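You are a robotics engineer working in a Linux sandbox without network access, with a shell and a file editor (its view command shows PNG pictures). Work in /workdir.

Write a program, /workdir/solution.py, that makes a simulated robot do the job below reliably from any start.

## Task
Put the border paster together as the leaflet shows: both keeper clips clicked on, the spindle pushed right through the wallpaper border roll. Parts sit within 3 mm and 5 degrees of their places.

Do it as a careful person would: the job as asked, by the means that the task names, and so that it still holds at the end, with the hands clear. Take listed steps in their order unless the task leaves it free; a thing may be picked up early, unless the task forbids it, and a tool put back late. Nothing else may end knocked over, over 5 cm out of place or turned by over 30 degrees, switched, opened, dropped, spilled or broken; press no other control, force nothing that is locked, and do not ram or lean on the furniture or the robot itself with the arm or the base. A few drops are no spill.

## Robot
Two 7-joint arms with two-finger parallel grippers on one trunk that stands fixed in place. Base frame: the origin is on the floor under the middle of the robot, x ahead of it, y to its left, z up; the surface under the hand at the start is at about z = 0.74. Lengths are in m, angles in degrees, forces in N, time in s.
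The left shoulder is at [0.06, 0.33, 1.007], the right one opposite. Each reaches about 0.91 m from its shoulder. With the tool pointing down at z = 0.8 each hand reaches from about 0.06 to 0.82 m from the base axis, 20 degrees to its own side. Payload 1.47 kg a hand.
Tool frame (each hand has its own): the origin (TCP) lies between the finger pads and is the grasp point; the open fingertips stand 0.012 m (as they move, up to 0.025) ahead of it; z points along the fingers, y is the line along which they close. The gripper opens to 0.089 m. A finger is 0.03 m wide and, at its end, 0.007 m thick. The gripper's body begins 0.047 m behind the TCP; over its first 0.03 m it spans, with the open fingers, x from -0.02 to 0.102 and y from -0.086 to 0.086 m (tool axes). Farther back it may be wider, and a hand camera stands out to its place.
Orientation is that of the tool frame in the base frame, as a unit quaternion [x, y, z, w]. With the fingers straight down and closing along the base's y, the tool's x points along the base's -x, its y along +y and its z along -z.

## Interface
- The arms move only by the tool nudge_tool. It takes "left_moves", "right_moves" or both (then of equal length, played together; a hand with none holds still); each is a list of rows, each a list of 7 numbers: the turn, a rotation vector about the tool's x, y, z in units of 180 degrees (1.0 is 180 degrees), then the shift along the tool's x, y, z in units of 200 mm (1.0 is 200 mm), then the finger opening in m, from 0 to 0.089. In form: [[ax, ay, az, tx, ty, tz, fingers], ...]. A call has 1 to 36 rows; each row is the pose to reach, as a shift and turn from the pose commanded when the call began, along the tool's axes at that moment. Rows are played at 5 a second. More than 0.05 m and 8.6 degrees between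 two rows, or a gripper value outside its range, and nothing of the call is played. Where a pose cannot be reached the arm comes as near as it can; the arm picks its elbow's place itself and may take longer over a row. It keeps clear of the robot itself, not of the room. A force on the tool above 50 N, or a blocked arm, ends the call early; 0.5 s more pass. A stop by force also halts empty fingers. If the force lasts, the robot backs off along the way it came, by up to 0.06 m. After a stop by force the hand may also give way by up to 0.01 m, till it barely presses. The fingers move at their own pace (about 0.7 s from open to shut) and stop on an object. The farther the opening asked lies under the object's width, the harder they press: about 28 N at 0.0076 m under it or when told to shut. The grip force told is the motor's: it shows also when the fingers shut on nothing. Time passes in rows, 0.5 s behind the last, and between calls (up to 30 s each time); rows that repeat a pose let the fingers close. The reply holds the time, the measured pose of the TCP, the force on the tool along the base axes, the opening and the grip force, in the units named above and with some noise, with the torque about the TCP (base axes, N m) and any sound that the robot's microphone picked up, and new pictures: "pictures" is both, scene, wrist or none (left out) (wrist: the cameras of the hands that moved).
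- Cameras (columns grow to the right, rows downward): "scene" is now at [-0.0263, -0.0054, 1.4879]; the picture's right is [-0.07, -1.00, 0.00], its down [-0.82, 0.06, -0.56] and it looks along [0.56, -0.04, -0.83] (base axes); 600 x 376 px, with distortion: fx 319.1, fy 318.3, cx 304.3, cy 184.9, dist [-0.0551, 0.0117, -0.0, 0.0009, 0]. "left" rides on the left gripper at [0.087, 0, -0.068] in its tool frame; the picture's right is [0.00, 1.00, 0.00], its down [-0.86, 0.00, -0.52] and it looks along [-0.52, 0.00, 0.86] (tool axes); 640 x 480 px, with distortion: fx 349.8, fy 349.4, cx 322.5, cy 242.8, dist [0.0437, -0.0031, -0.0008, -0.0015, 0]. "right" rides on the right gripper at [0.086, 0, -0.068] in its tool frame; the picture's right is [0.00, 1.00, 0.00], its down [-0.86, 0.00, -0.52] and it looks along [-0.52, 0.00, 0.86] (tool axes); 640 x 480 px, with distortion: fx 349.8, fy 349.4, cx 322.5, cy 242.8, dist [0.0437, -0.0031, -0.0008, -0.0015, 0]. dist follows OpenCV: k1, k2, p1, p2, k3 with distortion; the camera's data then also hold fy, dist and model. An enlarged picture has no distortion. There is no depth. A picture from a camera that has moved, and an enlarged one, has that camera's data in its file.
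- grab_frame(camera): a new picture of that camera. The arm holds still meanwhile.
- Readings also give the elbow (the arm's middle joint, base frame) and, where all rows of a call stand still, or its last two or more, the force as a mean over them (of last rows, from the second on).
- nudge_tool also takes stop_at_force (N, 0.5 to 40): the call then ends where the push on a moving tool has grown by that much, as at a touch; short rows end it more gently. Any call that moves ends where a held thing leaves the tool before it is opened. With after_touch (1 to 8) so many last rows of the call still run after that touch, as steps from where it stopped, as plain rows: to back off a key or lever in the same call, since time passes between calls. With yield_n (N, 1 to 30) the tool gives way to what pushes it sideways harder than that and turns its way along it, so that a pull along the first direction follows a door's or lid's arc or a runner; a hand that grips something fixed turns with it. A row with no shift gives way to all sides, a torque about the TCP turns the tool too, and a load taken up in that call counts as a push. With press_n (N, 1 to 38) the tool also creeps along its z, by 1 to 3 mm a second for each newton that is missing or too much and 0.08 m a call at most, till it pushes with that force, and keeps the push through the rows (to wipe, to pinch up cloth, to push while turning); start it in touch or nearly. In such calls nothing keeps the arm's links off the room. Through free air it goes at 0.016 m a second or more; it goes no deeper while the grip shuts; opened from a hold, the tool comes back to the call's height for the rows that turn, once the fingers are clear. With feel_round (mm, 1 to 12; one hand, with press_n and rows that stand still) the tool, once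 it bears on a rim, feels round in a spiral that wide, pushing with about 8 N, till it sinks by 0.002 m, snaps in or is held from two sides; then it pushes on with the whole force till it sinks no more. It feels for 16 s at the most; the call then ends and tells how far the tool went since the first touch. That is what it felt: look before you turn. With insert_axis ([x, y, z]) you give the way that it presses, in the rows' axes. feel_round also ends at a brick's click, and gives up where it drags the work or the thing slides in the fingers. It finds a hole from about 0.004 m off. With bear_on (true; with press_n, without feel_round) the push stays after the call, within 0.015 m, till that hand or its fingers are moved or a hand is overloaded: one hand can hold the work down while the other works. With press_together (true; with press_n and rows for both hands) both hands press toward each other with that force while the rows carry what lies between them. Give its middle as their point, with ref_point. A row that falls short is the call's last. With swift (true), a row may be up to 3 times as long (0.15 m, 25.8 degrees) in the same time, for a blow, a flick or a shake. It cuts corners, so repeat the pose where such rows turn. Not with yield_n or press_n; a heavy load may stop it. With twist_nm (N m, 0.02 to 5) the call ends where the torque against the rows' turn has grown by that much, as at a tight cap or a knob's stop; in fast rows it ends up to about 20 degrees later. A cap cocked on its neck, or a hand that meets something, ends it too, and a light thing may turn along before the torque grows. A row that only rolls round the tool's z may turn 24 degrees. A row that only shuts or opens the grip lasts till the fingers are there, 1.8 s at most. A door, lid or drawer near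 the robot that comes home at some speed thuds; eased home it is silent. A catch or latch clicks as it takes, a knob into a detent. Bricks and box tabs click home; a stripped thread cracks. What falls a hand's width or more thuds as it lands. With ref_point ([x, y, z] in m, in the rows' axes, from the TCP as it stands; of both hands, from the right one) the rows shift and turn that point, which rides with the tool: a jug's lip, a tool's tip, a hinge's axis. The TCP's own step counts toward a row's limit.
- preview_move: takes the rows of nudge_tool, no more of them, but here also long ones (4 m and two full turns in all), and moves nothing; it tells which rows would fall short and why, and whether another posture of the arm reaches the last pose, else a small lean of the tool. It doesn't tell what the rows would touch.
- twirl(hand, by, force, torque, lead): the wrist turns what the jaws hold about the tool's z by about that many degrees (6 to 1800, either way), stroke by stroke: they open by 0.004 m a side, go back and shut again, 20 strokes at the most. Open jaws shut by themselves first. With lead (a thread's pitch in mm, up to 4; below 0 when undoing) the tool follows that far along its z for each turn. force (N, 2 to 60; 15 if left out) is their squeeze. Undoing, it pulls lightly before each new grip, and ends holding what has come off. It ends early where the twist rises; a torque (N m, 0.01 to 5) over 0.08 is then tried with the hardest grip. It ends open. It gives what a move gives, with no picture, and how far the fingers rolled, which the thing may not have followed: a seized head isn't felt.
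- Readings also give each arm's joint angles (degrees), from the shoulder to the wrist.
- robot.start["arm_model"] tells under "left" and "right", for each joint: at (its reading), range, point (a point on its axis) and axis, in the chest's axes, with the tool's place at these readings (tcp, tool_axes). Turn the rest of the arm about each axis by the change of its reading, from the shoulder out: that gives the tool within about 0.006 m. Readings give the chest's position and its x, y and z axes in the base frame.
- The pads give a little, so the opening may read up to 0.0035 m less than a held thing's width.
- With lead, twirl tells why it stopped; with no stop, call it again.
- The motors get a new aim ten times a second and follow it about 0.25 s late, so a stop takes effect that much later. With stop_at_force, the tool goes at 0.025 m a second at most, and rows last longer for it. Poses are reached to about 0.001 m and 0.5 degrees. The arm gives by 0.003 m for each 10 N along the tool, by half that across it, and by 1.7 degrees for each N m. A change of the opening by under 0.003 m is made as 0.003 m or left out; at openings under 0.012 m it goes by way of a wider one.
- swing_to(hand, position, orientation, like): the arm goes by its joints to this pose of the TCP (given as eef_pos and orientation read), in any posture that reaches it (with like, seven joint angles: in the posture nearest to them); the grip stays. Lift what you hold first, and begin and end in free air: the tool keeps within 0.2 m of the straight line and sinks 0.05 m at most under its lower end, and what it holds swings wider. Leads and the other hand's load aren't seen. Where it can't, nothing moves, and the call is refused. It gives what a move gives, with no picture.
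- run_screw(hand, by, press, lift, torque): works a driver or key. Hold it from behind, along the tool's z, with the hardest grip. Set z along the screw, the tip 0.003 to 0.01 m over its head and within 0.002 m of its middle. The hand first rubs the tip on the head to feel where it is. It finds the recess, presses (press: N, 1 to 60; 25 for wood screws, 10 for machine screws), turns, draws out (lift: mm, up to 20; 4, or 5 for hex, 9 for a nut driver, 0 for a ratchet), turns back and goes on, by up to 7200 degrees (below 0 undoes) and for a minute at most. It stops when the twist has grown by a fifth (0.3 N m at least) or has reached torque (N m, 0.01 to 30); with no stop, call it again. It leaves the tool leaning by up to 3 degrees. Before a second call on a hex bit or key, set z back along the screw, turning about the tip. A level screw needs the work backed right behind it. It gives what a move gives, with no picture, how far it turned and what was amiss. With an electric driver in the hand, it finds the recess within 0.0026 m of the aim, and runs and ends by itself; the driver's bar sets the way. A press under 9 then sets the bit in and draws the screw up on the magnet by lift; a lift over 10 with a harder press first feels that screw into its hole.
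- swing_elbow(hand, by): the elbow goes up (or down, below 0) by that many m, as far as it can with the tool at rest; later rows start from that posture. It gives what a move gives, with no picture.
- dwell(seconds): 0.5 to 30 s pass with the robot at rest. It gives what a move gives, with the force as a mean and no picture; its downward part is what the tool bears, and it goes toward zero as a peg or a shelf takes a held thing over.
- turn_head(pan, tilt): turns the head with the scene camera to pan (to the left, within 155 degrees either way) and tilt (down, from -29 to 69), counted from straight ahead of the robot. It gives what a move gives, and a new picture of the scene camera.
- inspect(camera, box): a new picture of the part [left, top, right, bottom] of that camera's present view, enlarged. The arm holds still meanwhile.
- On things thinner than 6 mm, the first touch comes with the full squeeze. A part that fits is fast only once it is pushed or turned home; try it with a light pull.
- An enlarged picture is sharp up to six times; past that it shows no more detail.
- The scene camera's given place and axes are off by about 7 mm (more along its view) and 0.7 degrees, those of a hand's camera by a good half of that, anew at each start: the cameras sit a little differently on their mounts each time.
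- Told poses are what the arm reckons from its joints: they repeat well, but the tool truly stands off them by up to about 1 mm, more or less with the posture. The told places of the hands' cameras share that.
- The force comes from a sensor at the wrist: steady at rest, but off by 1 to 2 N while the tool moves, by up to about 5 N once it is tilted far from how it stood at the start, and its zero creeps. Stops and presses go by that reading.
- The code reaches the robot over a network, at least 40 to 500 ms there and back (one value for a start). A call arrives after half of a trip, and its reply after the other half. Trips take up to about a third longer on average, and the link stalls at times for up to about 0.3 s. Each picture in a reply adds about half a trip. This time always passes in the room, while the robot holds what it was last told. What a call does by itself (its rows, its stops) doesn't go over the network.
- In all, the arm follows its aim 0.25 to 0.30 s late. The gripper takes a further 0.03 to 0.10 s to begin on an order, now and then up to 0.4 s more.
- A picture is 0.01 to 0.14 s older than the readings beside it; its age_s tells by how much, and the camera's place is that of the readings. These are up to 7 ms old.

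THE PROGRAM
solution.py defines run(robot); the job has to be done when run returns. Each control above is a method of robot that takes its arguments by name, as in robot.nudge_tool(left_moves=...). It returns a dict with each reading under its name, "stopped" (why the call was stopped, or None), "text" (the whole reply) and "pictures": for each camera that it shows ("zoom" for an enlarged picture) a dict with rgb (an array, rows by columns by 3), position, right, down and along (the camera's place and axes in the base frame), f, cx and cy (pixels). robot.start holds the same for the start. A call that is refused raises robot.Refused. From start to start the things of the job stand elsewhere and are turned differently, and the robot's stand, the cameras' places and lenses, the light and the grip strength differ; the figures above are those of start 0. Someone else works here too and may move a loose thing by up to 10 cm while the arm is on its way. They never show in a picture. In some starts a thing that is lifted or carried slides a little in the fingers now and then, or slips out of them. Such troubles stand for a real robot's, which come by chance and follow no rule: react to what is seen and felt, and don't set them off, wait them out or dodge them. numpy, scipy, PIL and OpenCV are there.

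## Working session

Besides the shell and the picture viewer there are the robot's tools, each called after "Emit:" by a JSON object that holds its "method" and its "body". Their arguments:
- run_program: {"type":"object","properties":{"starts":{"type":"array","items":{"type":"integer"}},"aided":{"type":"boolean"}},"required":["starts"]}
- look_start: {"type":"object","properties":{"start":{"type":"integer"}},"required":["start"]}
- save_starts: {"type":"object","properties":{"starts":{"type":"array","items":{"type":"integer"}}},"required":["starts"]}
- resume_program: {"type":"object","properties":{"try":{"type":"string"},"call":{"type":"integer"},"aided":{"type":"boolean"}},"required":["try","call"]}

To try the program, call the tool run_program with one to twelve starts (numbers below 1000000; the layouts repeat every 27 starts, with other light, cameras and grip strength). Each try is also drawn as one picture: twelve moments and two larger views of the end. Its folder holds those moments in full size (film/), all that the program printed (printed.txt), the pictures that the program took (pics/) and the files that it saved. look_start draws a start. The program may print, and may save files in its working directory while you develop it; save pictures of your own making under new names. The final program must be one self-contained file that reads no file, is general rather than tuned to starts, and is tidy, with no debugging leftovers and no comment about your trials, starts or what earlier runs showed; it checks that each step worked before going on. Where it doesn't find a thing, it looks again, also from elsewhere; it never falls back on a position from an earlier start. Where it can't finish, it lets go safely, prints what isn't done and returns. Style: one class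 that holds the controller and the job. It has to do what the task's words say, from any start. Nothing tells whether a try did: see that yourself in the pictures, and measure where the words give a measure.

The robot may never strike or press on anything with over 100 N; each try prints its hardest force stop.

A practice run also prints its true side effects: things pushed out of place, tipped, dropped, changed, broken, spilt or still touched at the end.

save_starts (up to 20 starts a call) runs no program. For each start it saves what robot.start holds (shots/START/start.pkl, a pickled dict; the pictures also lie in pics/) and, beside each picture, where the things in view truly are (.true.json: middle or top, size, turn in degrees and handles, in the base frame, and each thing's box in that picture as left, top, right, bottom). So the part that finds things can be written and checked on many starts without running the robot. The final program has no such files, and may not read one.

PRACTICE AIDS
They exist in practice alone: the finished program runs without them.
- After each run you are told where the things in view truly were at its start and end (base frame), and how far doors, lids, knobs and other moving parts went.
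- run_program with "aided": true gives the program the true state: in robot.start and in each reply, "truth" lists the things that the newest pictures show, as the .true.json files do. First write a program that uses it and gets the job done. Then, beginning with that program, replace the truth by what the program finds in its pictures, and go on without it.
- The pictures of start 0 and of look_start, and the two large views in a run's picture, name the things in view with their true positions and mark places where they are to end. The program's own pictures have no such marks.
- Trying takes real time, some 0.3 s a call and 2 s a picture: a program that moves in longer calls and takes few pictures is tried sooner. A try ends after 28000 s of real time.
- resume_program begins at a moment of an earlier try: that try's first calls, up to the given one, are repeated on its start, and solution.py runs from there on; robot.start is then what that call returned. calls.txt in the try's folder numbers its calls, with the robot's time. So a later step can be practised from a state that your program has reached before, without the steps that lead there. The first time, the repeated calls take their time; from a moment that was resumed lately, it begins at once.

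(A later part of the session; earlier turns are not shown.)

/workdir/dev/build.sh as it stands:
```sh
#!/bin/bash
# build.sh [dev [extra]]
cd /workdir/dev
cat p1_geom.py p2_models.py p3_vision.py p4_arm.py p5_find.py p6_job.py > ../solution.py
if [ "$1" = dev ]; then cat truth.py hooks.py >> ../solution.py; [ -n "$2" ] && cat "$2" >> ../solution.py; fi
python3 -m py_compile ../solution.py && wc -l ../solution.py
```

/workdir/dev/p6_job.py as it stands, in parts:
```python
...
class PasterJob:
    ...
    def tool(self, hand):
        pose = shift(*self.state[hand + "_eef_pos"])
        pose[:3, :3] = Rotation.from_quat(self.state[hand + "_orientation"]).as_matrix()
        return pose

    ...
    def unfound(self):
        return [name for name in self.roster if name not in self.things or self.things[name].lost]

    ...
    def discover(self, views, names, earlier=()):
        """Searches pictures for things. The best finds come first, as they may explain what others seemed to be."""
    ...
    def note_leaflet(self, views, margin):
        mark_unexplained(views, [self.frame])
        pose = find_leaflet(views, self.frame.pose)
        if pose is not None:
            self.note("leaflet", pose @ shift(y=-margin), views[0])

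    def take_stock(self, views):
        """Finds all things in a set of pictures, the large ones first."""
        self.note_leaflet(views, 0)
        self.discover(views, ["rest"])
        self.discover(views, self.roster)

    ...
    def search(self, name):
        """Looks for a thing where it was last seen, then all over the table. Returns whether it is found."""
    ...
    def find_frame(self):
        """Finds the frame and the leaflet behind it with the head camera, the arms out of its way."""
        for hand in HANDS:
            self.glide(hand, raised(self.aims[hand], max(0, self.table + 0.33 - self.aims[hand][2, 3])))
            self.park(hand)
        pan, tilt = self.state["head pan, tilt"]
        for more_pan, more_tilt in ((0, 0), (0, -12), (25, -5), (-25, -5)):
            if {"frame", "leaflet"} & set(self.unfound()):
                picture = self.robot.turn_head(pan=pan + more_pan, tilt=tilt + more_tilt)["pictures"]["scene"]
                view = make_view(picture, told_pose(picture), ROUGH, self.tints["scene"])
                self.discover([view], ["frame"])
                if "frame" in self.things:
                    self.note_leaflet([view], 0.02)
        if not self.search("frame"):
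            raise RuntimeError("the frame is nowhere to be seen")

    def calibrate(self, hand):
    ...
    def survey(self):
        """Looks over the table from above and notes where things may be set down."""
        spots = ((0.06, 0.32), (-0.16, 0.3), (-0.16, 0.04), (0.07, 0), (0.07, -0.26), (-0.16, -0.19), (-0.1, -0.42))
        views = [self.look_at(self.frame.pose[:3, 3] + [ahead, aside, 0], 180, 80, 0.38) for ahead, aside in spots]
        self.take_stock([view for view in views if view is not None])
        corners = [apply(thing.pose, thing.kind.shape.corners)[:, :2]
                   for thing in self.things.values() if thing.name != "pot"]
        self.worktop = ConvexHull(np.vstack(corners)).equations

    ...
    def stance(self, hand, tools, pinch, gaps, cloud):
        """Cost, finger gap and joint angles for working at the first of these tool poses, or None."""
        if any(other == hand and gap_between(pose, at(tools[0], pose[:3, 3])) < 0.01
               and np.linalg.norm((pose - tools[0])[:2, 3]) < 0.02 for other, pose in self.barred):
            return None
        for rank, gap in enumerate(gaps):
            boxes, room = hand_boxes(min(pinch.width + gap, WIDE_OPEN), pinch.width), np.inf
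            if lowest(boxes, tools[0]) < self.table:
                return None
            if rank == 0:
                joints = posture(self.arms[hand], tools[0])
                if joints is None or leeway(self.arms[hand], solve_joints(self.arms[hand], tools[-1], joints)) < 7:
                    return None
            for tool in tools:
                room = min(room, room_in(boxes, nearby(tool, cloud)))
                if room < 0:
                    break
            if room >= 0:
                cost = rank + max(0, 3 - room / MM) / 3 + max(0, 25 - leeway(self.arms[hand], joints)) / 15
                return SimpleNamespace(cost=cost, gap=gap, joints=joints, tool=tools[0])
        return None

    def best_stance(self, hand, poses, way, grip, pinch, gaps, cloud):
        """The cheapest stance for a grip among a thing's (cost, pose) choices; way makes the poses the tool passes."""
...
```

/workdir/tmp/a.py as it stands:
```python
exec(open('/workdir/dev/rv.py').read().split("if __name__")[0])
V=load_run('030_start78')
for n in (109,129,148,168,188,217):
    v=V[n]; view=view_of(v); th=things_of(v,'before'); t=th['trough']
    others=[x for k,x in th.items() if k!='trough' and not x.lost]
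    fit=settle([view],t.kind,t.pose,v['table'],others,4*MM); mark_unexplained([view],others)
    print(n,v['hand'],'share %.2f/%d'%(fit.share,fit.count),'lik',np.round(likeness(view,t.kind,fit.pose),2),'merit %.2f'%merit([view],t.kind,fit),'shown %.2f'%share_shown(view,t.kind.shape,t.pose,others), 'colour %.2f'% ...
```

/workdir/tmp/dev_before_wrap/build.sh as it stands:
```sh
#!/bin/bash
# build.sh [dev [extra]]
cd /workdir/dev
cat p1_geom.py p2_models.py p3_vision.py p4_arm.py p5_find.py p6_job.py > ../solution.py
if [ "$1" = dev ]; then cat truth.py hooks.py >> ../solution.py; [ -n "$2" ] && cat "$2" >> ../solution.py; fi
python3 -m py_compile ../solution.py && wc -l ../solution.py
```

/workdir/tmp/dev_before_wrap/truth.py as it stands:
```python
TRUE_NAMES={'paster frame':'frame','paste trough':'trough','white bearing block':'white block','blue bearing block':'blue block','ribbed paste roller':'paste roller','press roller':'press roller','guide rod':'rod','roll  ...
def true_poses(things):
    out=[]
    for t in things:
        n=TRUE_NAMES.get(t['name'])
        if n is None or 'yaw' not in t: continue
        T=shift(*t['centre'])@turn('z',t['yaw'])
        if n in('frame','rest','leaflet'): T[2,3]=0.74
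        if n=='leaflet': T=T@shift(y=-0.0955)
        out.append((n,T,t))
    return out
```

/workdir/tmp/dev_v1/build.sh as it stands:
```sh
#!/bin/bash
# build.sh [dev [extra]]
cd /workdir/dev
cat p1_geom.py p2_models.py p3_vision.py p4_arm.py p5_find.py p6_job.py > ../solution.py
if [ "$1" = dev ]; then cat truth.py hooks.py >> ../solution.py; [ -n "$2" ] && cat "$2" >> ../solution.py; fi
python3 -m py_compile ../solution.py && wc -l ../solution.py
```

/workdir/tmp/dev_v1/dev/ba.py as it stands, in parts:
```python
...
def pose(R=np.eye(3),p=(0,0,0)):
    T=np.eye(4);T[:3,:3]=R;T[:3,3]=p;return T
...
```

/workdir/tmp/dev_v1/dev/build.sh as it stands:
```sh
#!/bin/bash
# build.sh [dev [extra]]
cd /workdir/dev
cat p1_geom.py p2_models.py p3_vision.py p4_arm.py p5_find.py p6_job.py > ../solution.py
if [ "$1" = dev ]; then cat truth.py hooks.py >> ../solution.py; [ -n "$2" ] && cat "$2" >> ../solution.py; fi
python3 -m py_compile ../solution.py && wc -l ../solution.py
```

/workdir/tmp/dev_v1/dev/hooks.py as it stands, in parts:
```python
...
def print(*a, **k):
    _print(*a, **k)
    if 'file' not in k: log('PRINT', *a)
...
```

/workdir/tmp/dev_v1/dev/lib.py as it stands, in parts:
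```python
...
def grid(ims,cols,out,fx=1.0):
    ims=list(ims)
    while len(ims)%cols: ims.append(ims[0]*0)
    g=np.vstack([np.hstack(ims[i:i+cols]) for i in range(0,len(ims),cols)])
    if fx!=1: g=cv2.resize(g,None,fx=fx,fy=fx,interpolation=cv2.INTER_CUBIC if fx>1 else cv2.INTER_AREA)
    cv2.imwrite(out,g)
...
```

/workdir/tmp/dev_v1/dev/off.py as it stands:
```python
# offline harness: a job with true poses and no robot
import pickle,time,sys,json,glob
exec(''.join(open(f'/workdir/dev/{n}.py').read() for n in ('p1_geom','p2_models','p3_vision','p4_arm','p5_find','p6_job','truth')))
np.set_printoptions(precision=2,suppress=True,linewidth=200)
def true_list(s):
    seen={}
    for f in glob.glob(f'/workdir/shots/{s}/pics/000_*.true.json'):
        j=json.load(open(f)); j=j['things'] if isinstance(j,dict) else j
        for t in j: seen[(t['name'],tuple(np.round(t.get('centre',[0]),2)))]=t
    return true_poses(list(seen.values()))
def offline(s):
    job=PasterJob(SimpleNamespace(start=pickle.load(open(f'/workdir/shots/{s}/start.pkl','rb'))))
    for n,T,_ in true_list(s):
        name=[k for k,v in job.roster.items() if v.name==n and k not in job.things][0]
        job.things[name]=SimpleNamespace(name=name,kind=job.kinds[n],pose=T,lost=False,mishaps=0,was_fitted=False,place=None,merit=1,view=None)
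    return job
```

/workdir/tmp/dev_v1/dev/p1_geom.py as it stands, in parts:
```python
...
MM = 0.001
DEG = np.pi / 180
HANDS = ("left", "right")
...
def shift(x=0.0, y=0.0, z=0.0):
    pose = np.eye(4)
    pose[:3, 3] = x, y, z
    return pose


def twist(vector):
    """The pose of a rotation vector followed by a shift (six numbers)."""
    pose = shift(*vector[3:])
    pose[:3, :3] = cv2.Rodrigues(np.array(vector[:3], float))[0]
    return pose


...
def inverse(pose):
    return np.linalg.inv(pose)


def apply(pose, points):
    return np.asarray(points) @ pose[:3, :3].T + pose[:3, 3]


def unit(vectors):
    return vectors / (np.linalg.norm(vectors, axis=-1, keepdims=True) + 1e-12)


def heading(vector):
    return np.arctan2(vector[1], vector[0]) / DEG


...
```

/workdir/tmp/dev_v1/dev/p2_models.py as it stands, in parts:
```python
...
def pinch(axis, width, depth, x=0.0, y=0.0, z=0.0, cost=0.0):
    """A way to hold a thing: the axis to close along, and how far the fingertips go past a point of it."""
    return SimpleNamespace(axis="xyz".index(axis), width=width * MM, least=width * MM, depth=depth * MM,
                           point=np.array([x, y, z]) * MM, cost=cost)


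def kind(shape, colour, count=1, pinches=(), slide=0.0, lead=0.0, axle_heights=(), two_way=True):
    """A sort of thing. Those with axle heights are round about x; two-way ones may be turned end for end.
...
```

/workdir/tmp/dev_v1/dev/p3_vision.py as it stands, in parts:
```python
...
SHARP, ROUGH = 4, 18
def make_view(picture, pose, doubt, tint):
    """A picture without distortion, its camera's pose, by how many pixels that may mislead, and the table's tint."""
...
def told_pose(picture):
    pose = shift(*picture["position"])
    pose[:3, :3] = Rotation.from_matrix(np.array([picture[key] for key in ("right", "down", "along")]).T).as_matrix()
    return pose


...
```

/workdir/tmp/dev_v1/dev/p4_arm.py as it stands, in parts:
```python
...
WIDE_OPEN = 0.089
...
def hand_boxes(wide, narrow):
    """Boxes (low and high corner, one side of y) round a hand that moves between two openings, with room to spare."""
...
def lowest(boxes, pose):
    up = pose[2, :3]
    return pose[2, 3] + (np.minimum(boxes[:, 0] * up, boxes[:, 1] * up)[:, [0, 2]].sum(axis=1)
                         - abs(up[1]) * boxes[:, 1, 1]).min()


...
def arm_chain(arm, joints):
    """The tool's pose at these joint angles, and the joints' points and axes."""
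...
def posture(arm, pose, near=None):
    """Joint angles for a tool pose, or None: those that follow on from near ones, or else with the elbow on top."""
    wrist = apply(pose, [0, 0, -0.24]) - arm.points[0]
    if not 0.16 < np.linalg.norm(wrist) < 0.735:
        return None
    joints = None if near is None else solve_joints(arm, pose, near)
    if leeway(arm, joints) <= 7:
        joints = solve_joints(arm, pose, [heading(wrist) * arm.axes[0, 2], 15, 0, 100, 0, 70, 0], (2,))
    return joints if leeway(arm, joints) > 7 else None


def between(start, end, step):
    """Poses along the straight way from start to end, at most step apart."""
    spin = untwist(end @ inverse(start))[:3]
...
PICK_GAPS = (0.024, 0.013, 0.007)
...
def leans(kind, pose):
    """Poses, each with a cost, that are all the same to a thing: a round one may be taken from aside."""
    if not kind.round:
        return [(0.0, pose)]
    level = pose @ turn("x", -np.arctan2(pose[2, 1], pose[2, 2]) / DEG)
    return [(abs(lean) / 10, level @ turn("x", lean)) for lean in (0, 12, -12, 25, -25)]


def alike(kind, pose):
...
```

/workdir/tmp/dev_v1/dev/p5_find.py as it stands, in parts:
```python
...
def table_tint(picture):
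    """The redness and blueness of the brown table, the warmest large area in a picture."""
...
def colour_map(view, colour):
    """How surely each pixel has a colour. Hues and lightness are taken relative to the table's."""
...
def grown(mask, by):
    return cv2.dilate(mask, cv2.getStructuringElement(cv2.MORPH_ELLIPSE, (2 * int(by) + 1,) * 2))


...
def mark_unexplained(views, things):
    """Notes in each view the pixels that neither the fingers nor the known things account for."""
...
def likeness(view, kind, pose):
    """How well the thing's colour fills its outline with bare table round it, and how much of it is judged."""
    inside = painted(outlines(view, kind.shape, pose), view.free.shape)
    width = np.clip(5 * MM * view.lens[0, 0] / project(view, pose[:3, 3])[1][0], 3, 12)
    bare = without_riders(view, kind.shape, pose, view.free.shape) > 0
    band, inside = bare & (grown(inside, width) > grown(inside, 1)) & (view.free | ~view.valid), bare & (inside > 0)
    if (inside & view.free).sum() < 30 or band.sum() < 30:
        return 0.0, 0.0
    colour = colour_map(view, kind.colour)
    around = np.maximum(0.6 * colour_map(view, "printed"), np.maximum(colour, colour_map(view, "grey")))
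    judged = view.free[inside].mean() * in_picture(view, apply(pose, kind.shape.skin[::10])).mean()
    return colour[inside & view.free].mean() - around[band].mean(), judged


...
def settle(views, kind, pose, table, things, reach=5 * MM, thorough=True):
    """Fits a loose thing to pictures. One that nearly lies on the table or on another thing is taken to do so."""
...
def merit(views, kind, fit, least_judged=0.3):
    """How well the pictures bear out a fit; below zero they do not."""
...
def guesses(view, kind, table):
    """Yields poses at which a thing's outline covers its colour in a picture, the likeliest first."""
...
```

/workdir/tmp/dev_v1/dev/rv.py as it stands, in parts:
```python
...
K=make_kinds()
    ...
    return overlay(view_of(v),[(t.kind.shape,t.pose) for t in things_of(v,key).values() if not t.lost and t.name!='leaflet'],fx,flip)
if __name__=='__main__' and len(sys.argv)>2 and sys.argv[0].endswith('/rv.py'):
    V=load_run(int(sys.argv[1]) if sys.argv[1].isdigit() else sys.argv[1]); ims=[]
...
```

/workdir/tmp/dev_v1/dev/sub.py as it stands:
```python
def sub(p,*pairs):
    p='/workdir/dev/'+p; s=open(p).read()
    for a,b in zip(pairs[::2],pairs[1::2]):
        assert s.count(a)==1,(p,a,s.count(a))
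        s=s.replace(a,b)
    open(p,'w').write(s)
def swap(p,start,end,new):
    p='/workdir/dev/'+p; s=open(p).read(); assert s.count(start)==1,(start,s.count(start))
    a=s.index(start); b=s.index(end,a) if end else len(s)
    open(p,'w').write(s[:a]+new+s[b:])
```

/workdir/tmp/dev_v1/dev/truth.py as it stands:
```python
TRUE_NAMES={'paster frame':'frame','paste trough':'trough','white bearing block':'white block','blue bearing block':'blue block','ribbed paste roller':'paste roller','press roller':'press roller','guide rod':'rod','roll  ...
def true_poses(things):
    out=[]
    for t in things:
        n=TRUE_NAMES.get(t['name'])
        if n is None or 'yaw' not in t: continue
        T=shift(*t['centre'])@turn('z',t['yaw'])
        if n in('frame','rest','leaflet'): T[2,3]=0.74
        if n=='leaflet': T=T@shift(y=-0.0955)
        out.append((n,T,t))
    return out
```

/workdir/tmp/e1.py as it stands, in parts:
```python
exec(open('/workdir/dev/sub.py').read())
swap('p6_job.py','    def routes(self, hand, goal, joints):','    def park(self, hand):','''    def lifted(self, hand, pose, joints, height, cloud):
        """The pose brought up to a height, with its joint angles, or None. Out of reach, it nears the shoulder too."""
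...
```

View /workdir/tmp/v.png

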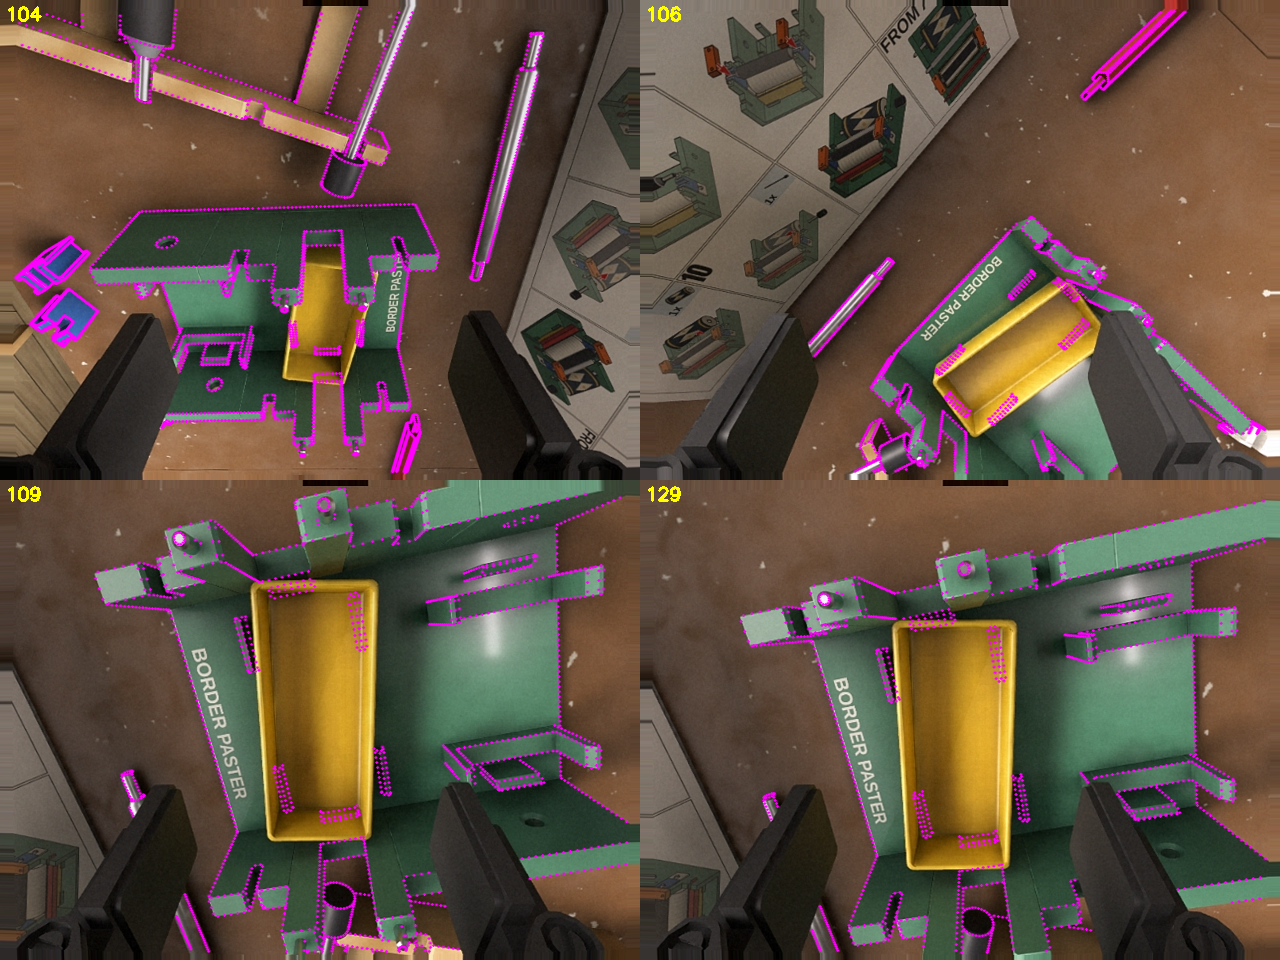

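```bash
cd /workdir && cat > tmp/e2.py <<'EOF'
exec(open('/workdir/dev/sub.py').read())
sub('p5_find.py','''    band, inside = bare & (grown(inside, width) > grown(inside, 1)) & (view.free | ~view.valid), bare & (inside > 0)
    if (inside & view.free).sum() < 30 or band.sum() < 30:
        return 0.0, 0.0
''','''    ring, inside = bare & (grown(inside, width) > grown(inside, 1)), bare & (inside > 0)
    if (inside & view.free).sum() < 30 or ring.sum() < 30:
        return 0.0, 0.0
''','''    return colour[inside & view.free].mean() - around[band].mean(), judged
''','''    # Where known things surround it, the few pixels left over tell little.
    band = ring & (view.free | ~view.valid)
    return colour[inside & view.free].mean() - around[band].sum() / max(band.sum(), ring.sum() / 2), judged
''')
EOF
python3 tmp/e2.py; python3 tmp/a.py; cat dev/lib.py; cat > tmp/b.py <<'EOF'
exec(open('/workdir/dev/off.py').read())
job=offline(24); arm=job.arms['right']; print(arm.points, arm.limits.T)
for e in (0,5,10,15,20,27,35,45,60):
    q=np.array([0,15,0,e,0,70,0.]); T,P,A=arm_chain(arm,q)
    print(e,np.linalg.norm(apply(T,[0,0,-.24])-arm.points[0]).round(4), np.linalg.norm(P[5]-arm.points[0]).round(4), apply(inverse(T),P[5]).round(4))
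for t in job.things.values(): print(t.name,(t.pose[:3,3]*1000).round(),round(heading(t.pose[:,0])))
EOF
python3 tmp/b.py
```

```text
109 left share 0.81/355 lik [0.73 1.  ] merit 0.26 shown 1.00 colour 0.99 [720.6   7.8 772. ]
129 left share 0.91/380 lik [0.78 1.  ] merit 0.34 shown 1.00 colour 1.00 [720.4   7.5 771.9]
148 left share 0.81/355 lik [0.74 1.  ] merit 0.27 shown 1.00 colour 0.99 [720.5   7.7 771.9]
168 left share 0.94/380 lik [0.79 1.  ] merit 0.36 shown 0.99 colour 0.99 [720.4   7.7 771.9]
188 left share 0.95/380 lik [0.78 1.  ] merit 0.36 shown 1.00 colour 0.99 [720.4   7.6 772.2]
217 left share 0.93/380 lik [0.78 1.  ] merit 0.35 shown 0.99 colour 0.99 [720.5   7.4 772.3]
import pickle,time,sys,json
exec(''.join(open(f'/workdir/dev/{n}.py').read() for n in ('p1_geom','p2_models','p3_vision','p4_arm','p5_find')))
np.set_printoptions(precision=2,suppress=True,linewidth=200)
def angle(first, second): return np.arccos(np.clip(unit(first) @ unit(second), -1, 1)) / DEG
def overlay(view,items,fx=1,flip=True,screens=()):
    im=cv2.resize(view.rgb[:,:,::-1],None,fx=fx,fy=fx,interpolation=cv2.INTER_CUBIC)
    for k,(sh,T) in enumerate(items):
        P,_,_=seen_edges(view,sh,T,[o for j,o in enumerate(items) if j!=k]+list(screens))
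        if len(P):
            for u,v in (project(view,P)[0]+0.5)*fx-0.5: cv2.circle(im,(int(u*16),int(v*16)),13,(255,0,255),-1,cv2.LINE_AA,4)
    return np.ascontiguousarray(im[::-1,::-1]) if flip else im
def grid(ims,cols,out,fx=1.0):
    ims=list(ims)
    while len(ims)%cols: ims.append(ims[0]*0)
    g=np.vstack([np.hstack(ims[i:i+cols]) for i in range(0,len(ims),cols)])
    if fx!=1: g=cv2.resize(g,None,fx=fx,fy=fx,interpolation=cv2.INTER_CUBIC if fx>1 else cv2.INTER_AREA)
    cv2.imwrite(out,g)
def fmt(T):
    e=Rotation.from_matrix(T[:3,:3]).as_euler('ZYX',degrees=True); return f"p {T[:3,3]*1000} ypr {e}"
[[ 0.06 -0.33  1.01]
 [ 0.06 -0.33  1.01]
 [ 0.04 -0.46  1.27]
 [ 0.09 -0.43  1.29]
 [ 0.37 -0.23  1.26]
 [ 0.37 -0.23  1.26]
 [ 0.43 -0.18  1.17]] [[-175. -116. -175.   -3. -175.  -95. -175.]
 [ 175.  118.  175.  181.  175.  178.  175.]]
0 0.7107 0.6361 [-0.08  0.   -0.25]
5 0.7163 0.6411 [-0.08  0.   -0.25]
10 0.7205 0.6448 [-0.08  0.   -0.25]
15 0.7233 0.6474 [-0.08  0.   -0.25]
20 0.7249 0.6487 [-0.08  0.   -0.25]
27 0.7248 0.6485 [-0.08  0.   -0.25]
35 0.7215 0.6453 [-0.08  0.   -0.25]
45 0.7126 0.637 [-0.08  0.   -0.25]
60 0.6895 0.6154 [-0.08  0.   -0.25]
frame [686.   9. 740.] 91
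trough [ 637. -224.  756.] 179
white block 1 [521. -82. 752.] -72
blue block 1 [507.  52. 757.] 118
white block 2 [ 534. -165.  752.] -52
blue block 2 [492.  -6. 757.] -151
paste roller [583. 287. 772.] -109
press roller [650. 264. 772.] -109
rod [845. 119. 747.] 93
spindle [761. 218. 772.] -109
wiper [ 827. -282.  750.] -92
roll [ 799. -438.  766.] 160
clip 1 [ 682. -384.  746.] -15
clip 2 [ 652. -481.  746.] 44
rest [673. 256. 740.] -109
```

```bash
cd /workdir && cut -c1-200 runs/030_start24/log.txt | sed -n 8,60p; ls runs/030_start24/*.pkl; grep -h "took" runs/030_start51/log.txt | cut -c1-120
```

```text
[94] mount right [1.8, 0.0, -1.8, 0.2, -0.1, -0.2] table 0.7407 frame [686.08   9.44 740.69] 91.4 
[116] mount left [1.5, -3.2, 2.0, -0.3, 0.2, -0.2] table 0.7399 frame [686.07   9.81 739.95] 91.59 
[137]   #58 discover new rest unfound []
[137]   #58 discover new paste roller press roller unfound []
[137] STEP trough #58
[177]   took right cost 2.4 tilt 15 gaps 24/8 g 56.1 F 27.4 q [9, 50, 0, 71, 3, 73, 9]
[179]   at lift #65 held 0.79/413 slid [-0.1, 0.3, -0.3]
[185]   #70 held 0.70/397 slid [-0.2, 0.4, -0.1] frame [-0.1, 0.0, 0.9, -0.0, -0.0, -0.2] off [-0.9, -0.1, 105.5, 0.1, 0.0, 0.2] lag [0.3, 0.4, -0.6]
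[190]   #72 held 0.78/243 slid [-0.5, 0.3, -0.3] off [-0.7, -0.2, 19.8, 0.1, 0.3, 0.1] lag [0.3, 0.2, -0.1]
[195]   #75 held 0.80/208 slid [0.1, -0.1, -0.0] frame [0.6, 0.3, -0.7, 0.1, -0.0, 0.1] off [0.8, 0.4, 0.1, 0.1, 0.2, 0.0] lag [-0.0, -0.2, 0.8]
[200]   #79 fitted 0.92/244 [0.9, 0.0, 0.3, -0.2, -0.2, 0.3] true 
[200] STEP white block 2 #79
[213]   took right cost 0.7 tilt 0 gaps 24/8 g 18.9 F 27.6 q [28, 26, 0, 117, 0, 37, 11]
[215]   at lift #86 held 0.94/252 slid [-0.4, -0.1, 0.4]
[219]   #90 held 0.99/252 slid [-0.4, -0.1, 0.7] frame [-0.1, 0.8, -0.1, 0.1, -0.0, -0.0] off [0.1, -0.4, 79.1, -0.8, 0.1, 0.4] lag [-0.1, 0.0, -0.4]
[227]   #93 held 1.00/63 slid [0.3, -0.2, 0.0] frame [0.3, 0.8, -0.4, 0.1, -0.0, -0.1] off [-0.2, -1.6, 0.9, -0.5, -0.1, 0.0] lag [-0.1, -0.1, 1.7]
[231]   #97 fitted 0.98/150 [0.1, -0.7, 0.7, 0.3, -0.2, 0.3] true 
[231] PRINT Setback: found no better spot for the frame.
[231] SEARCH frame #97
[242]   #101 observe frame  moved spindle5
[242] PRINT Setback: found no better spot for the frame.
[242] SEARCH frame #101
[252]   #103 observe frame  moved spindle19
[252] PRINT Setback: found no better spot for the frame.
[252] SEARCH frame #103
[263]   #105 observe frame  moved spindle13
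[263] PRINT Setback: found no better spot for the frame.
[263] SEARCH frame #105
[273]   #107 discover new spindle unfound []
[273]   #107 observe frame  moved spindle31
[273] STEP white block 1 #107
[292]   took left cost 0.4 tilt 0 gaps 24/8 g 18.9 F 28.0 q [46, 57, 0, 63, 0, 60, -96]
[295]   at lift #115 held 0.92/248 slid [0.3, 0.2, 0.3]
[300]   #119 held 0.95/246 slid [0.1, 0.4, 0.6] frame [0.9, 0.2, -1.3, 0.1, -0.1, 0.2] off [0.1, 0.5, 80.1, 0.8, -0.1, -0.2] lag [0.5, -0.1, 0.2]
[307]    #121 feel 6 ran short 2.3 [-1.2, 0.4, 2.7]
[307]   #122 held 0.94/56 slid [0.2, -0.2, -0.0] off [-0.0, 0.5, 0.8, 0.2, 0.2, 0.3] lag [0.1, -0.3, 2.3]
[311]   #126 fitted 0.91/144 [-0.1, 0.3, 0.7, -0.5, 0.5, 0.4] true 
[311] STEP paste roller #126
[330]   took left cost 1.2 tilt 15 gaps 24/8 g 44.1 F 28.2 q [0, 28, 0, 110, 19, 49, -122]
[332]   at lift #135 held 0.79/211 slid [-0.9, -1.0, 0.1]
[335]   #139 held 0.86/211 slid [-0.9, -1.0, 0.3] frame [-0.5, -0.7, -0.0, -0.0, 0.2, 0.0] off [1.1, 0.2, 85.1, -0.0, 0.2, -0.1] lag [0.1, -0.2, -0.5]
[341]   #141 held 0.84/211 slid [0.1, -0.3, -0.1] frame [0.4, 0.8, 0.2, 0.0, -0.0, -0.1] off [-0.1, -0.6, 25.4, -0.0, 0.2, -0.0] lag [0.3, 0.2, -0.8]
[345]   #144 held 0.89/201 slid [0.0, -0.0, -0.1] off [-0.4, -0.4, -0.4, -0.2, 0.0, -0.0] lag [-0.3, -0.3, 1.2]
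[349]   #148 fitted 0.82/270 [-0.3, -0.4, -0.5, 0.0, -0.3, -0.0] true 
[349] STEP blue block 2 #148
[368]   took right cost 1.3 tilt 15 gaps 24/8 g 18.9 F 28.0 q [41, 29, 0, 115, -9, 21, 20]
[370]   at lift #156 held 0.94/262 slid [-0.3, 0.1, 0.3]
[373]   #160 held 0.97/265 slid [0.1, -0.0, -0.4] off [0.4, -0.7, 54.7, 0.6, -0.0, 0.4] lag [-0.3, -0.1, 0.2]
[379]   #163 held 0.94/186 slid [0.2, -0.2, -0.2] off [-0.2, -0.3, 0.1, 0.3, 0.1, -0.0] lag [0.4, -0.1, 1.5]
[383]   #167 fitted 0.85/299 [-0.2, -0.8, 0.9, 0.9, -0.5, 0.1] true 
[383] STEP blue block 1 #167
[399]   took left cost 0.9 tilt 0 gaps 24/8 g 18.9 F 28.0 q [38, 29, 0, 110, 0, 41, -22]
[401]   at lift #175 held 0.95/294 slid [-0.6, 0.7, 0.7]
runs/030_start24/state_101.pkl
runs/030_start24/state_103.pkl
runs/030_start24/state_105.pkl
runs/030_start24/state_126.pkl
runs/030_start24/state_148.pkl
runs/030_start24/state_167.pkl
runs/030_start24/state_186.pkl
runs/030_start24/state_205.pkl
runs/030_start24/state_237.pkl
runs/030_start24/state_283.pkl
runs/030_start24/state_296.pkl
runs/030_start24/state_307.pkl
runs/030_start24/state_311.pkl
runs/030_start24/state_313.pkl
runs/030_start24/state_315.pkl
runs/030_start24/state_317.pkl
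runs/030_start24/state_319.pkl
runs/030_start24/state_321.pkl
runs/030_start24/state_323.pkl
runs/030_start24/state_325.pkl
runs/030_start24/state_327.pkl
runs/030_start24/state_329.pkl
runs/030_start24/state_58.pkl
runs/030_start24/state_79.pkl
runs/030_start24/state_97.pkl
runs/030_start24/views.pkl
[110]   took right cost 2.4 tilt 15 gaps 24/8 g 56.1 F 27.5 q [11, 27, 0, 119, -10, 19, 21]
[146]   took right cost 0.7 tilt 0 gaps 24/8 g 18.7 F 28.0 q [28, 26, 0, 117, 0, 37, 11]
[180]   took left cost 0.4 tilt 0 gaps 24/8 g 18.7 F 28.0 q [46, 57, 0, 63, 0, 60, -96]
[217]   took left cost 1.2 tilt 15 gaps 24/8 g 43.9 F 28.4 q [0, 28, 0, 110, 19, 49, -123]
[301]   took right cost 1.3 tilt 15 gaps 24/8 g 18.7 F 28.5 q [32, 28, 0, 112, 23, 41, -105]
[344]   took left cost 1.4 tilt 15 gaps 24/8 g 18.7 F 28.2 q [28, 22, 0, 122, -27, 32, 90]
[376]   took left cost 1.2 tilt 15 gaps 24/8 g 24.1 F 27.5 q [2, 39, 0, 91, 17, 56, -118]
[420]   took right cost 2.2 tilt 15 gaps 24/8 g 18.0 F 28.3 q [1, 47, 0, 81, -17, 57, 116]
[462]   took right cost 3.3 tilt 30 gaps 24/8 g 18.0 F 27.7 q [-14, 32, 0, 114, -64, 17, -89]
[522]   took left cost 0.0 tilt 0 gaps 13/0 g 11.9 F 27.6 q [35, 56, 0, 57, 0, 67, -144]
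[553]   took right cost 0.0 tilt 0 gaps 13/0 g 11.9 F 27.3 q [28, 31, 0, 100, 0, 49, -139]
```

```bash
cd /workdir && ls runs/030_start24/pics | head -14; cat > tmp/b.py <<'EOF'
exec(open('/workdir/dev/rv.py').read().split("if __name__")[0])
ims=[]
for run in ('030_start24','030_start78','030_start51'):
    ps=sorted(glob.glob(f'/workdir/runs/{run}/pics/*scene.png'))
    tint=table_tint(dict(rgb=np.array(Image.open(ps[0]).convert('RGB'))))
    for p in ps[1:5]:
        j=json.load(open(p[:-4]+'.json')); j['rgb']=np.array(Image.open(p).convert('RGB'))
        view=make_view(j,told_pose(j),ROUGH,tint); mark_unexplained([view],[]); k=K['frame']; out=[]
        for pose in guesses(view,k,0.74):
            fit=settle([view],k,pose,0.74,[],12*MM,False)
            out.append(((fit.pose[:3,3]*1000).round().astype(int).tolist(),round(heading(fit.pose[:,0])),round(fit.share,2),np.round(likeness(view,k,fit.pose),2).tolist(),round(merit([view],k,fit,0.45),2)))
        print(run,p[-13:],tint,*out,sep='\n   ' if 0 else ' ')
        if p==ps[1]: ims+= [view.rgb[:,:,::-1].copy(), np.repeat(np.uint8(255*colour_map(view,'green'))[...,None],3,2)]
grid(ims,2,'/workdir/tmp/v.png')
EOF
python3 tmp/b.py
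```

```text
000_left.json
000_left.png
000_right.json
000_right.png
000_scene.json
000_scene.png
006_scene.json
006_scene.png
007_scene.json
007_scene.png
008_scene.json
008_scene.png
009_scene.json
009_scene.png
030_start24 006_scene.png [ 0.29 -0.35] ([686, -825, 740], -163, np.float64(0.22), [0.16, 1.0], np.float64(-0.35)) ([691, -826, 740], 17, np.float64(0.23), [0.09, 1.0], np.float64(-0.38)) ([706, -795, 740], -44, np.float64(0.18), [0.05, 1.0], np.float64(-0.42)) ([703, -800, 741], 101, np.float64(0.18), [0.18, 1.0], np.float64(-0.36)) ([652, -798, 738], -65, np.float64(0.16), [0.11, 1.0], np.float64(-0.41))
030_start24 007_scene.png [ 0.29 -0.35] ([706, 12, 742], 91, np.float64(0.74), [0.22, 1.0], np.float64(-0.03)) ([709, 11, 741], -89, np.float64(0.54), [0.19, 1.0], np.float64(-0.16)) ([706, 12, 742], 91, np.float64(0.74), [0.22, 1.0], np.float64(-0.03)) ([709, 11, 742], -89, np.float64(0.54), [0.19, 1.0], np.float64(-0.16)) ([691, 16, 741], 169, np.float64(0.31), [0.08, 1.0], np.float64(-0.34))
030_start24 008_scene.png [ 0.29 -0.35] ([702, 19, 740], 91, np.float64(0.77), [0.25, 1.0], np.float64(-0.01)) ([704, 19, 740], -89, np.float64(0.57), [0.2, 1.0], np.float64(-0.14)) ([688, 0, 739], 2, np.float64(0.34), [0.13, 1.0], np.float64(-0.3)) ([688, 26, 739], -178, np.float64(0.34), [0.12, 1.0], np.float64(-0.3)) ([703, 19, 740], 91, np.float64(0.77), [0.25, 1.0], np.float64(-0.01))
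030_start24 009_scene.png [ 0.29 -0.35] ([704, 4, 740], 91, np.float64(0.75), [0.26, 1.0], np.float64(-0.01)) ([706, 4, 741], -89, np.float64(0.54), [0.23, 1.0], np.float64(-0.13)) ([691, 18, 741], -175, np.float64(0.33), [0.08, 1.0], np.float64(-0.33)) ([692, -7, 738], 3, np.float64(0.33), [0.17, 1.0], np.float64(-0.29)) ([711, 17, 741], -100, np.float64(0.33), [-0.01, 1.0], np.float64(-0.38))
030_start78 006_scene.png [ 0.28 -0.32] ([704, -2, 746], 90, np.float64(0.72), [-0.09, 1.0], np.float64(-0.25)) ([705, -2, 745], 90, np.float64(0.72), [-0.09, 1.0], np.float64(-0.26))
030_start78 007_scene.png [ 0.28 -0.32]
030_start78 008_scene.png [ 0.28 -0.32] ([695, 2, 746], 90, np.float64(0.76), [0.02, 1.0], np.float64(-0.14)) ([701, 1, 742], -90, np.float64(0.51), [-0.04, 1.0], np.float64(-0.29)) ([703, 1, 741], -90, np.float64(0.5), [-0.05, 1.0], np.float64(-0.3))
030_start78 009_scene.png [ 0.28 -0.32] ([704, -2, 748], 90, np.float64(0.76), [0.02, 1.0], np.float64(-0.14)) ([714, -1, 740], -91, np.float64(0.46), [-0.09, 1.0], np.float64(-0.34))
030_start51 006_scene.png [ 0.24 -0.26] ([696, 26, 747], 92, np.float64(0.71), [0.84, 1.0], np.float64(0.26)) ([701, 25, 745], -89, np.float64(0.43), [0.8, 1.0], np.float64(0.08)) ([679, 30, 741], -179, np.float64(0.23), [0.61, 1.0], np.float64(-0.12)) ([676, 24, 740], 8, np.float64(0.17), [0.67, 1.0], np.float64(-0.17)) ([701, 23, 745], -90, np.float64(0.42), [0.73, 1.0], np.float64(0.05))
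```

View /workdir/tmp/v.png

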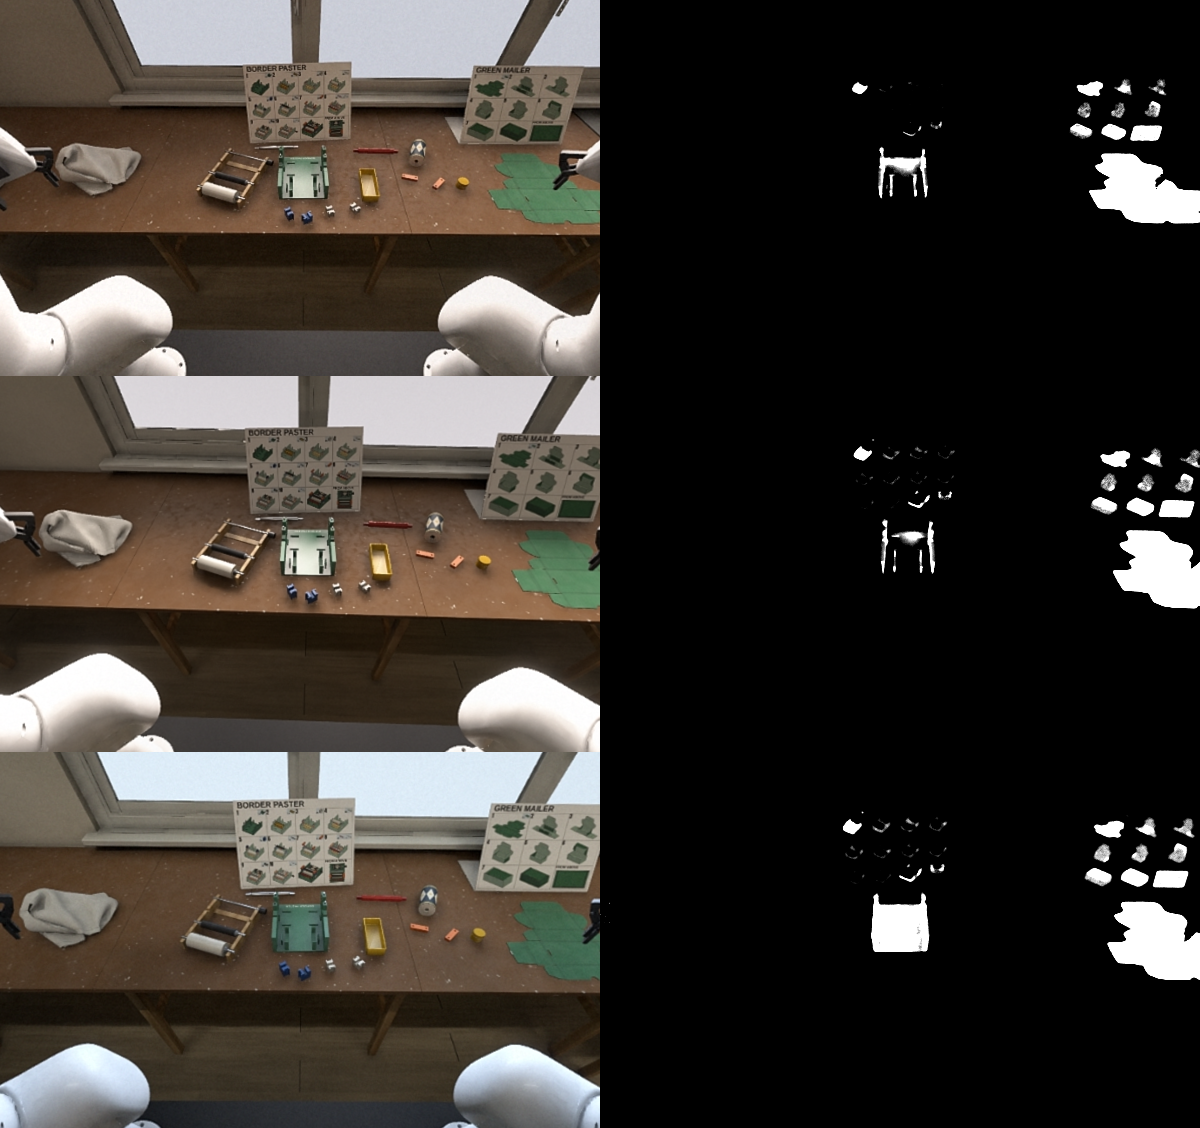

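```bash
cd /workdir && grep -h -B1 -A1 dragplay runs/02[4-9]*/log.txt runs/030*/log.txt | grep -v took | grep dragplay | cut -c1-170 | tail -22; cat > tmp/e3.py <<'EOF'
exec(open('/workdir/dev/sub.py').read())
sub('p4_arm.py','''for lean in (0, 12, -12, 25, -25)]

''','''for lean in (0, 12, -12, 18, -18, 25, -25)]


def tippings(pose, tool, width, floor, shoulder):
    """Poses, each with a cost, that a far part is tipped into by a hand that leans toward its shoulder to reach it."""
    back = (shoulder - tool[:3, 3]) * [1, 1, 0]
    side = tool[:3, 1] * np.sign(tool[:3, 1] @ back)
    edge, axis = shift(*(tool[:2, 3] + side[:2] * width / 2), floor), np.cross([0, 0, 1], side)
    return [(lean / 3, edge @ twist(np.r_[axis * lean * DEG, 0, 0, 0]) @ inverse(edge) @ pose)
            for lean in (12, 18) if np.linalg.norm(back) > 0.68 and side @ unit(back) > 0.6]

''')
sub('p6_job.py','''        for rank, gap in enumerate(gaps):
            boxes, room = hand_boxes(min(pinch.width + gap, WIDE_OPEN), pinch.width), np.inf
            if lowest(boxes, tools[0]) < self.table:
                return None
            if rank == 0:
''','''        joints = None
        for rank, gap in enumerate(gaps):
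            boxes, room = hand_boxes(min(pinch.width + gap, WIDE_OPEN), pinch.width), np.inf
            # The lower finger of a leaning hand may touch the table, as it rises when it closes.
            if lowest(boxes, tools[0]) < self.table - 10 * MM * min(abs(tools[0][2, 1]), 0.3):
                continue
            if joints is None:
''','''                for hand in HANDS:
                    pick = self.best_stance(hand, starts, self.way_up, grip, pinch, PICK_GAPS, cloud)
''','''                for hand, arm in self.arms.items():
                    poses = starts if thing.kind.round or pinch.axis is None else starts + tippings(
                        thing.pose, thing.pose @ inverse(grip), pinch.width, self.table, arm.points[0])
                    pick = self.best_stance(hand, poses, self.way_up, grip, pinch, PICK_GAPS, cloud)
''','''        pan, tilt = self.state["head pan, tilt"]
        for more_pan, more_tilt in ((0, 0), (0, -12), (25, -5), (-25, -5)):
            if {"frame", "leaflet"} & set(self.unfound()):
                picture = self.robot.turn_head(pan=pan + more_pan, tilt=tilt + more_tilt)["pictures"]["scene"]
                view = make_view(picture, told_pose(picture), ROUGH, self.tints["scene"])
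                self.discover([view], ["frame"])
                if "frame" in self.things:
                    self.note_leaflet([view], 0.02)
        if not self.search("frame"):
            raise RuntimeError("the frame is nowhere to be seen")
''','''        (pan, tilt), views = self.state["head pan, tilt"], []
        for more_pan, more_tilt in ((0, 0), (0, -12), (25, -5), (-25, -5)):
            if "frame" not in self.things:
                picture = self.robot.turn_head(pan=pan + more_pan, tilt=tilt + more_tilt)["pictures"]["scene"]
                views.append(make_view(picture, told_pose(picture), ROUGH, self.tints["scene"]))
                self.discover(views[-1:], ["frame"])
        if not self.search("frame"):
            raise RuntimeError("the frame is nowhere to be seen")
        for view in views[::-1]:
            if "leaflet" not in self.things:
                self.note_leaflet([view], 0.02)
''','''        self.take_stock([view for view in views if view is not None])
''','''        # What the cameras saw before they were calibrated is found anew.
        self.things = {name: thing for name, thing in self.things.items() if name in ("frame", "leaflet")}
        self.take_stock([view for view in views if view is not None])
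''')
EOF
python3 tmp/e3.py; timeout 500 python3 dev/dry.py 24
```

```text
[626]    #290 dragplay 28 [-1.3, 4.8, 0.2] [0.0, 0.04, -0.72] lag [0.8, 1.5, -1.7, -0.3, 0.2, 1.3]
[771]    #321 dragplay 28 [-0.2, 4.1, 3.0] [0.05, 0.26, -0.8] lag [0.2, 0.5, -0.9, -0.3, 0.6, 1.4]
[795]    #333 dragplay 14 [-1.7, 3.3, 2.8] [-0.12, 0.22, -0.91] lag [0.6, 0.9, -1.1, -0.3, 0.4, 1.4]
[505]    #268 dragplay 42 [0.5, 2.5, 0.9] [0.11, -0.14, -0.96] lag [-0.8, 0.0, -1.4, -0.0, -0.3, 1.5]
[749]    #323 dragplay 14 [-2.8, -2.5, 0.7] [-0.1, 0.13, -0.64] lag [1.5, -1.1, 0.4, -0.1, 0.3, 1.3]
[650]    #320 dragplay 14 [-1.5, 5.7, 1.2] [-0.16, 0.07, -0.72] lag [0.9, -0.3, 0.5, -0.1, 0.4, 1.2]
[857]    #368 dragplay 14 [3.3, -1.4, 1.3] [-0.21, 0.1, 0.79] lag [2.5, 0.3, -0.3, 0.4, 0.3, -1.4]
[695]    #324 dragplay 28 [3.5, 5.7, 3.8] [0.01, -0.22, -0.8] lag [-0.7, -0.2, 0.1, 0.0, -0.1, 1.3]
[576]    #304 dragplay 28 [-3.2, -1.7, -0.1] [0.02, 0.07, -0.8] lag [1.2, -0.3, 0.2, -0.3, 0.1, 1.4]
[592]    #291 dragplay 28 [5.5, 8.3, -0.2] [0.23, -0.28, 0.1] lag [-6.8, 8.0, 0.1, -0.7, -0.8, -0.6]
[614]    #303 dragplay 14 [1.1, -1.0, 0.1] [-0.1, -0.05, 0.67] lag [-1.1, 1.3, -0.3, -0.0, -0.2, -1.1]
[529]    #274 dragplay 28 [7.2, 6.7, 0.3] [0.16, -0.19, 0.12] lag [-4.9, 9.8, -0.4, -0.5, -0.4, -0.8]
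[556]    #287 dragplay 14 [2.5, -3.0, -0.1] [0.01, -0.07, 0.63] lag [-0.9, -0.3, -0.4, -0.0, -0.3, -1.0]
24 yaw91  noleaflet trough:r2.8/15 DRAG(wiper [-48, -64] 0) wiper:r9.6/12 rod:l6.8/23 DRAG(roll [13, -7] 15) spindle:l2.9/0 37s
```

```bash
cd /workdir && grep -n "tippings\|def lifted\|ring.sum() / 2\|found anew" dev/p*.py | cut -c1-140 && dev/build.sh dev
```

```text
dev/p4_arm.py:191:def tippings(pose, tool, width, floor, shoulder):
dev/p5_find.py:142:    return colour[inside & view.free].mean() - around[band].sum() / max(band.sum(), ring.sum() / 2), judged
dev/p6_job.py:166:    def lifted(self, hand, pose, joints, height, cloud):
dev/p6_job.py:423:        # What the cameras saw before they were calibrated is found anew.
dev/p6_job.py:495:                    poses = starts if thing.kind.round or pinch.axis is None else starts + tippings(
2387 ../solution.py
```

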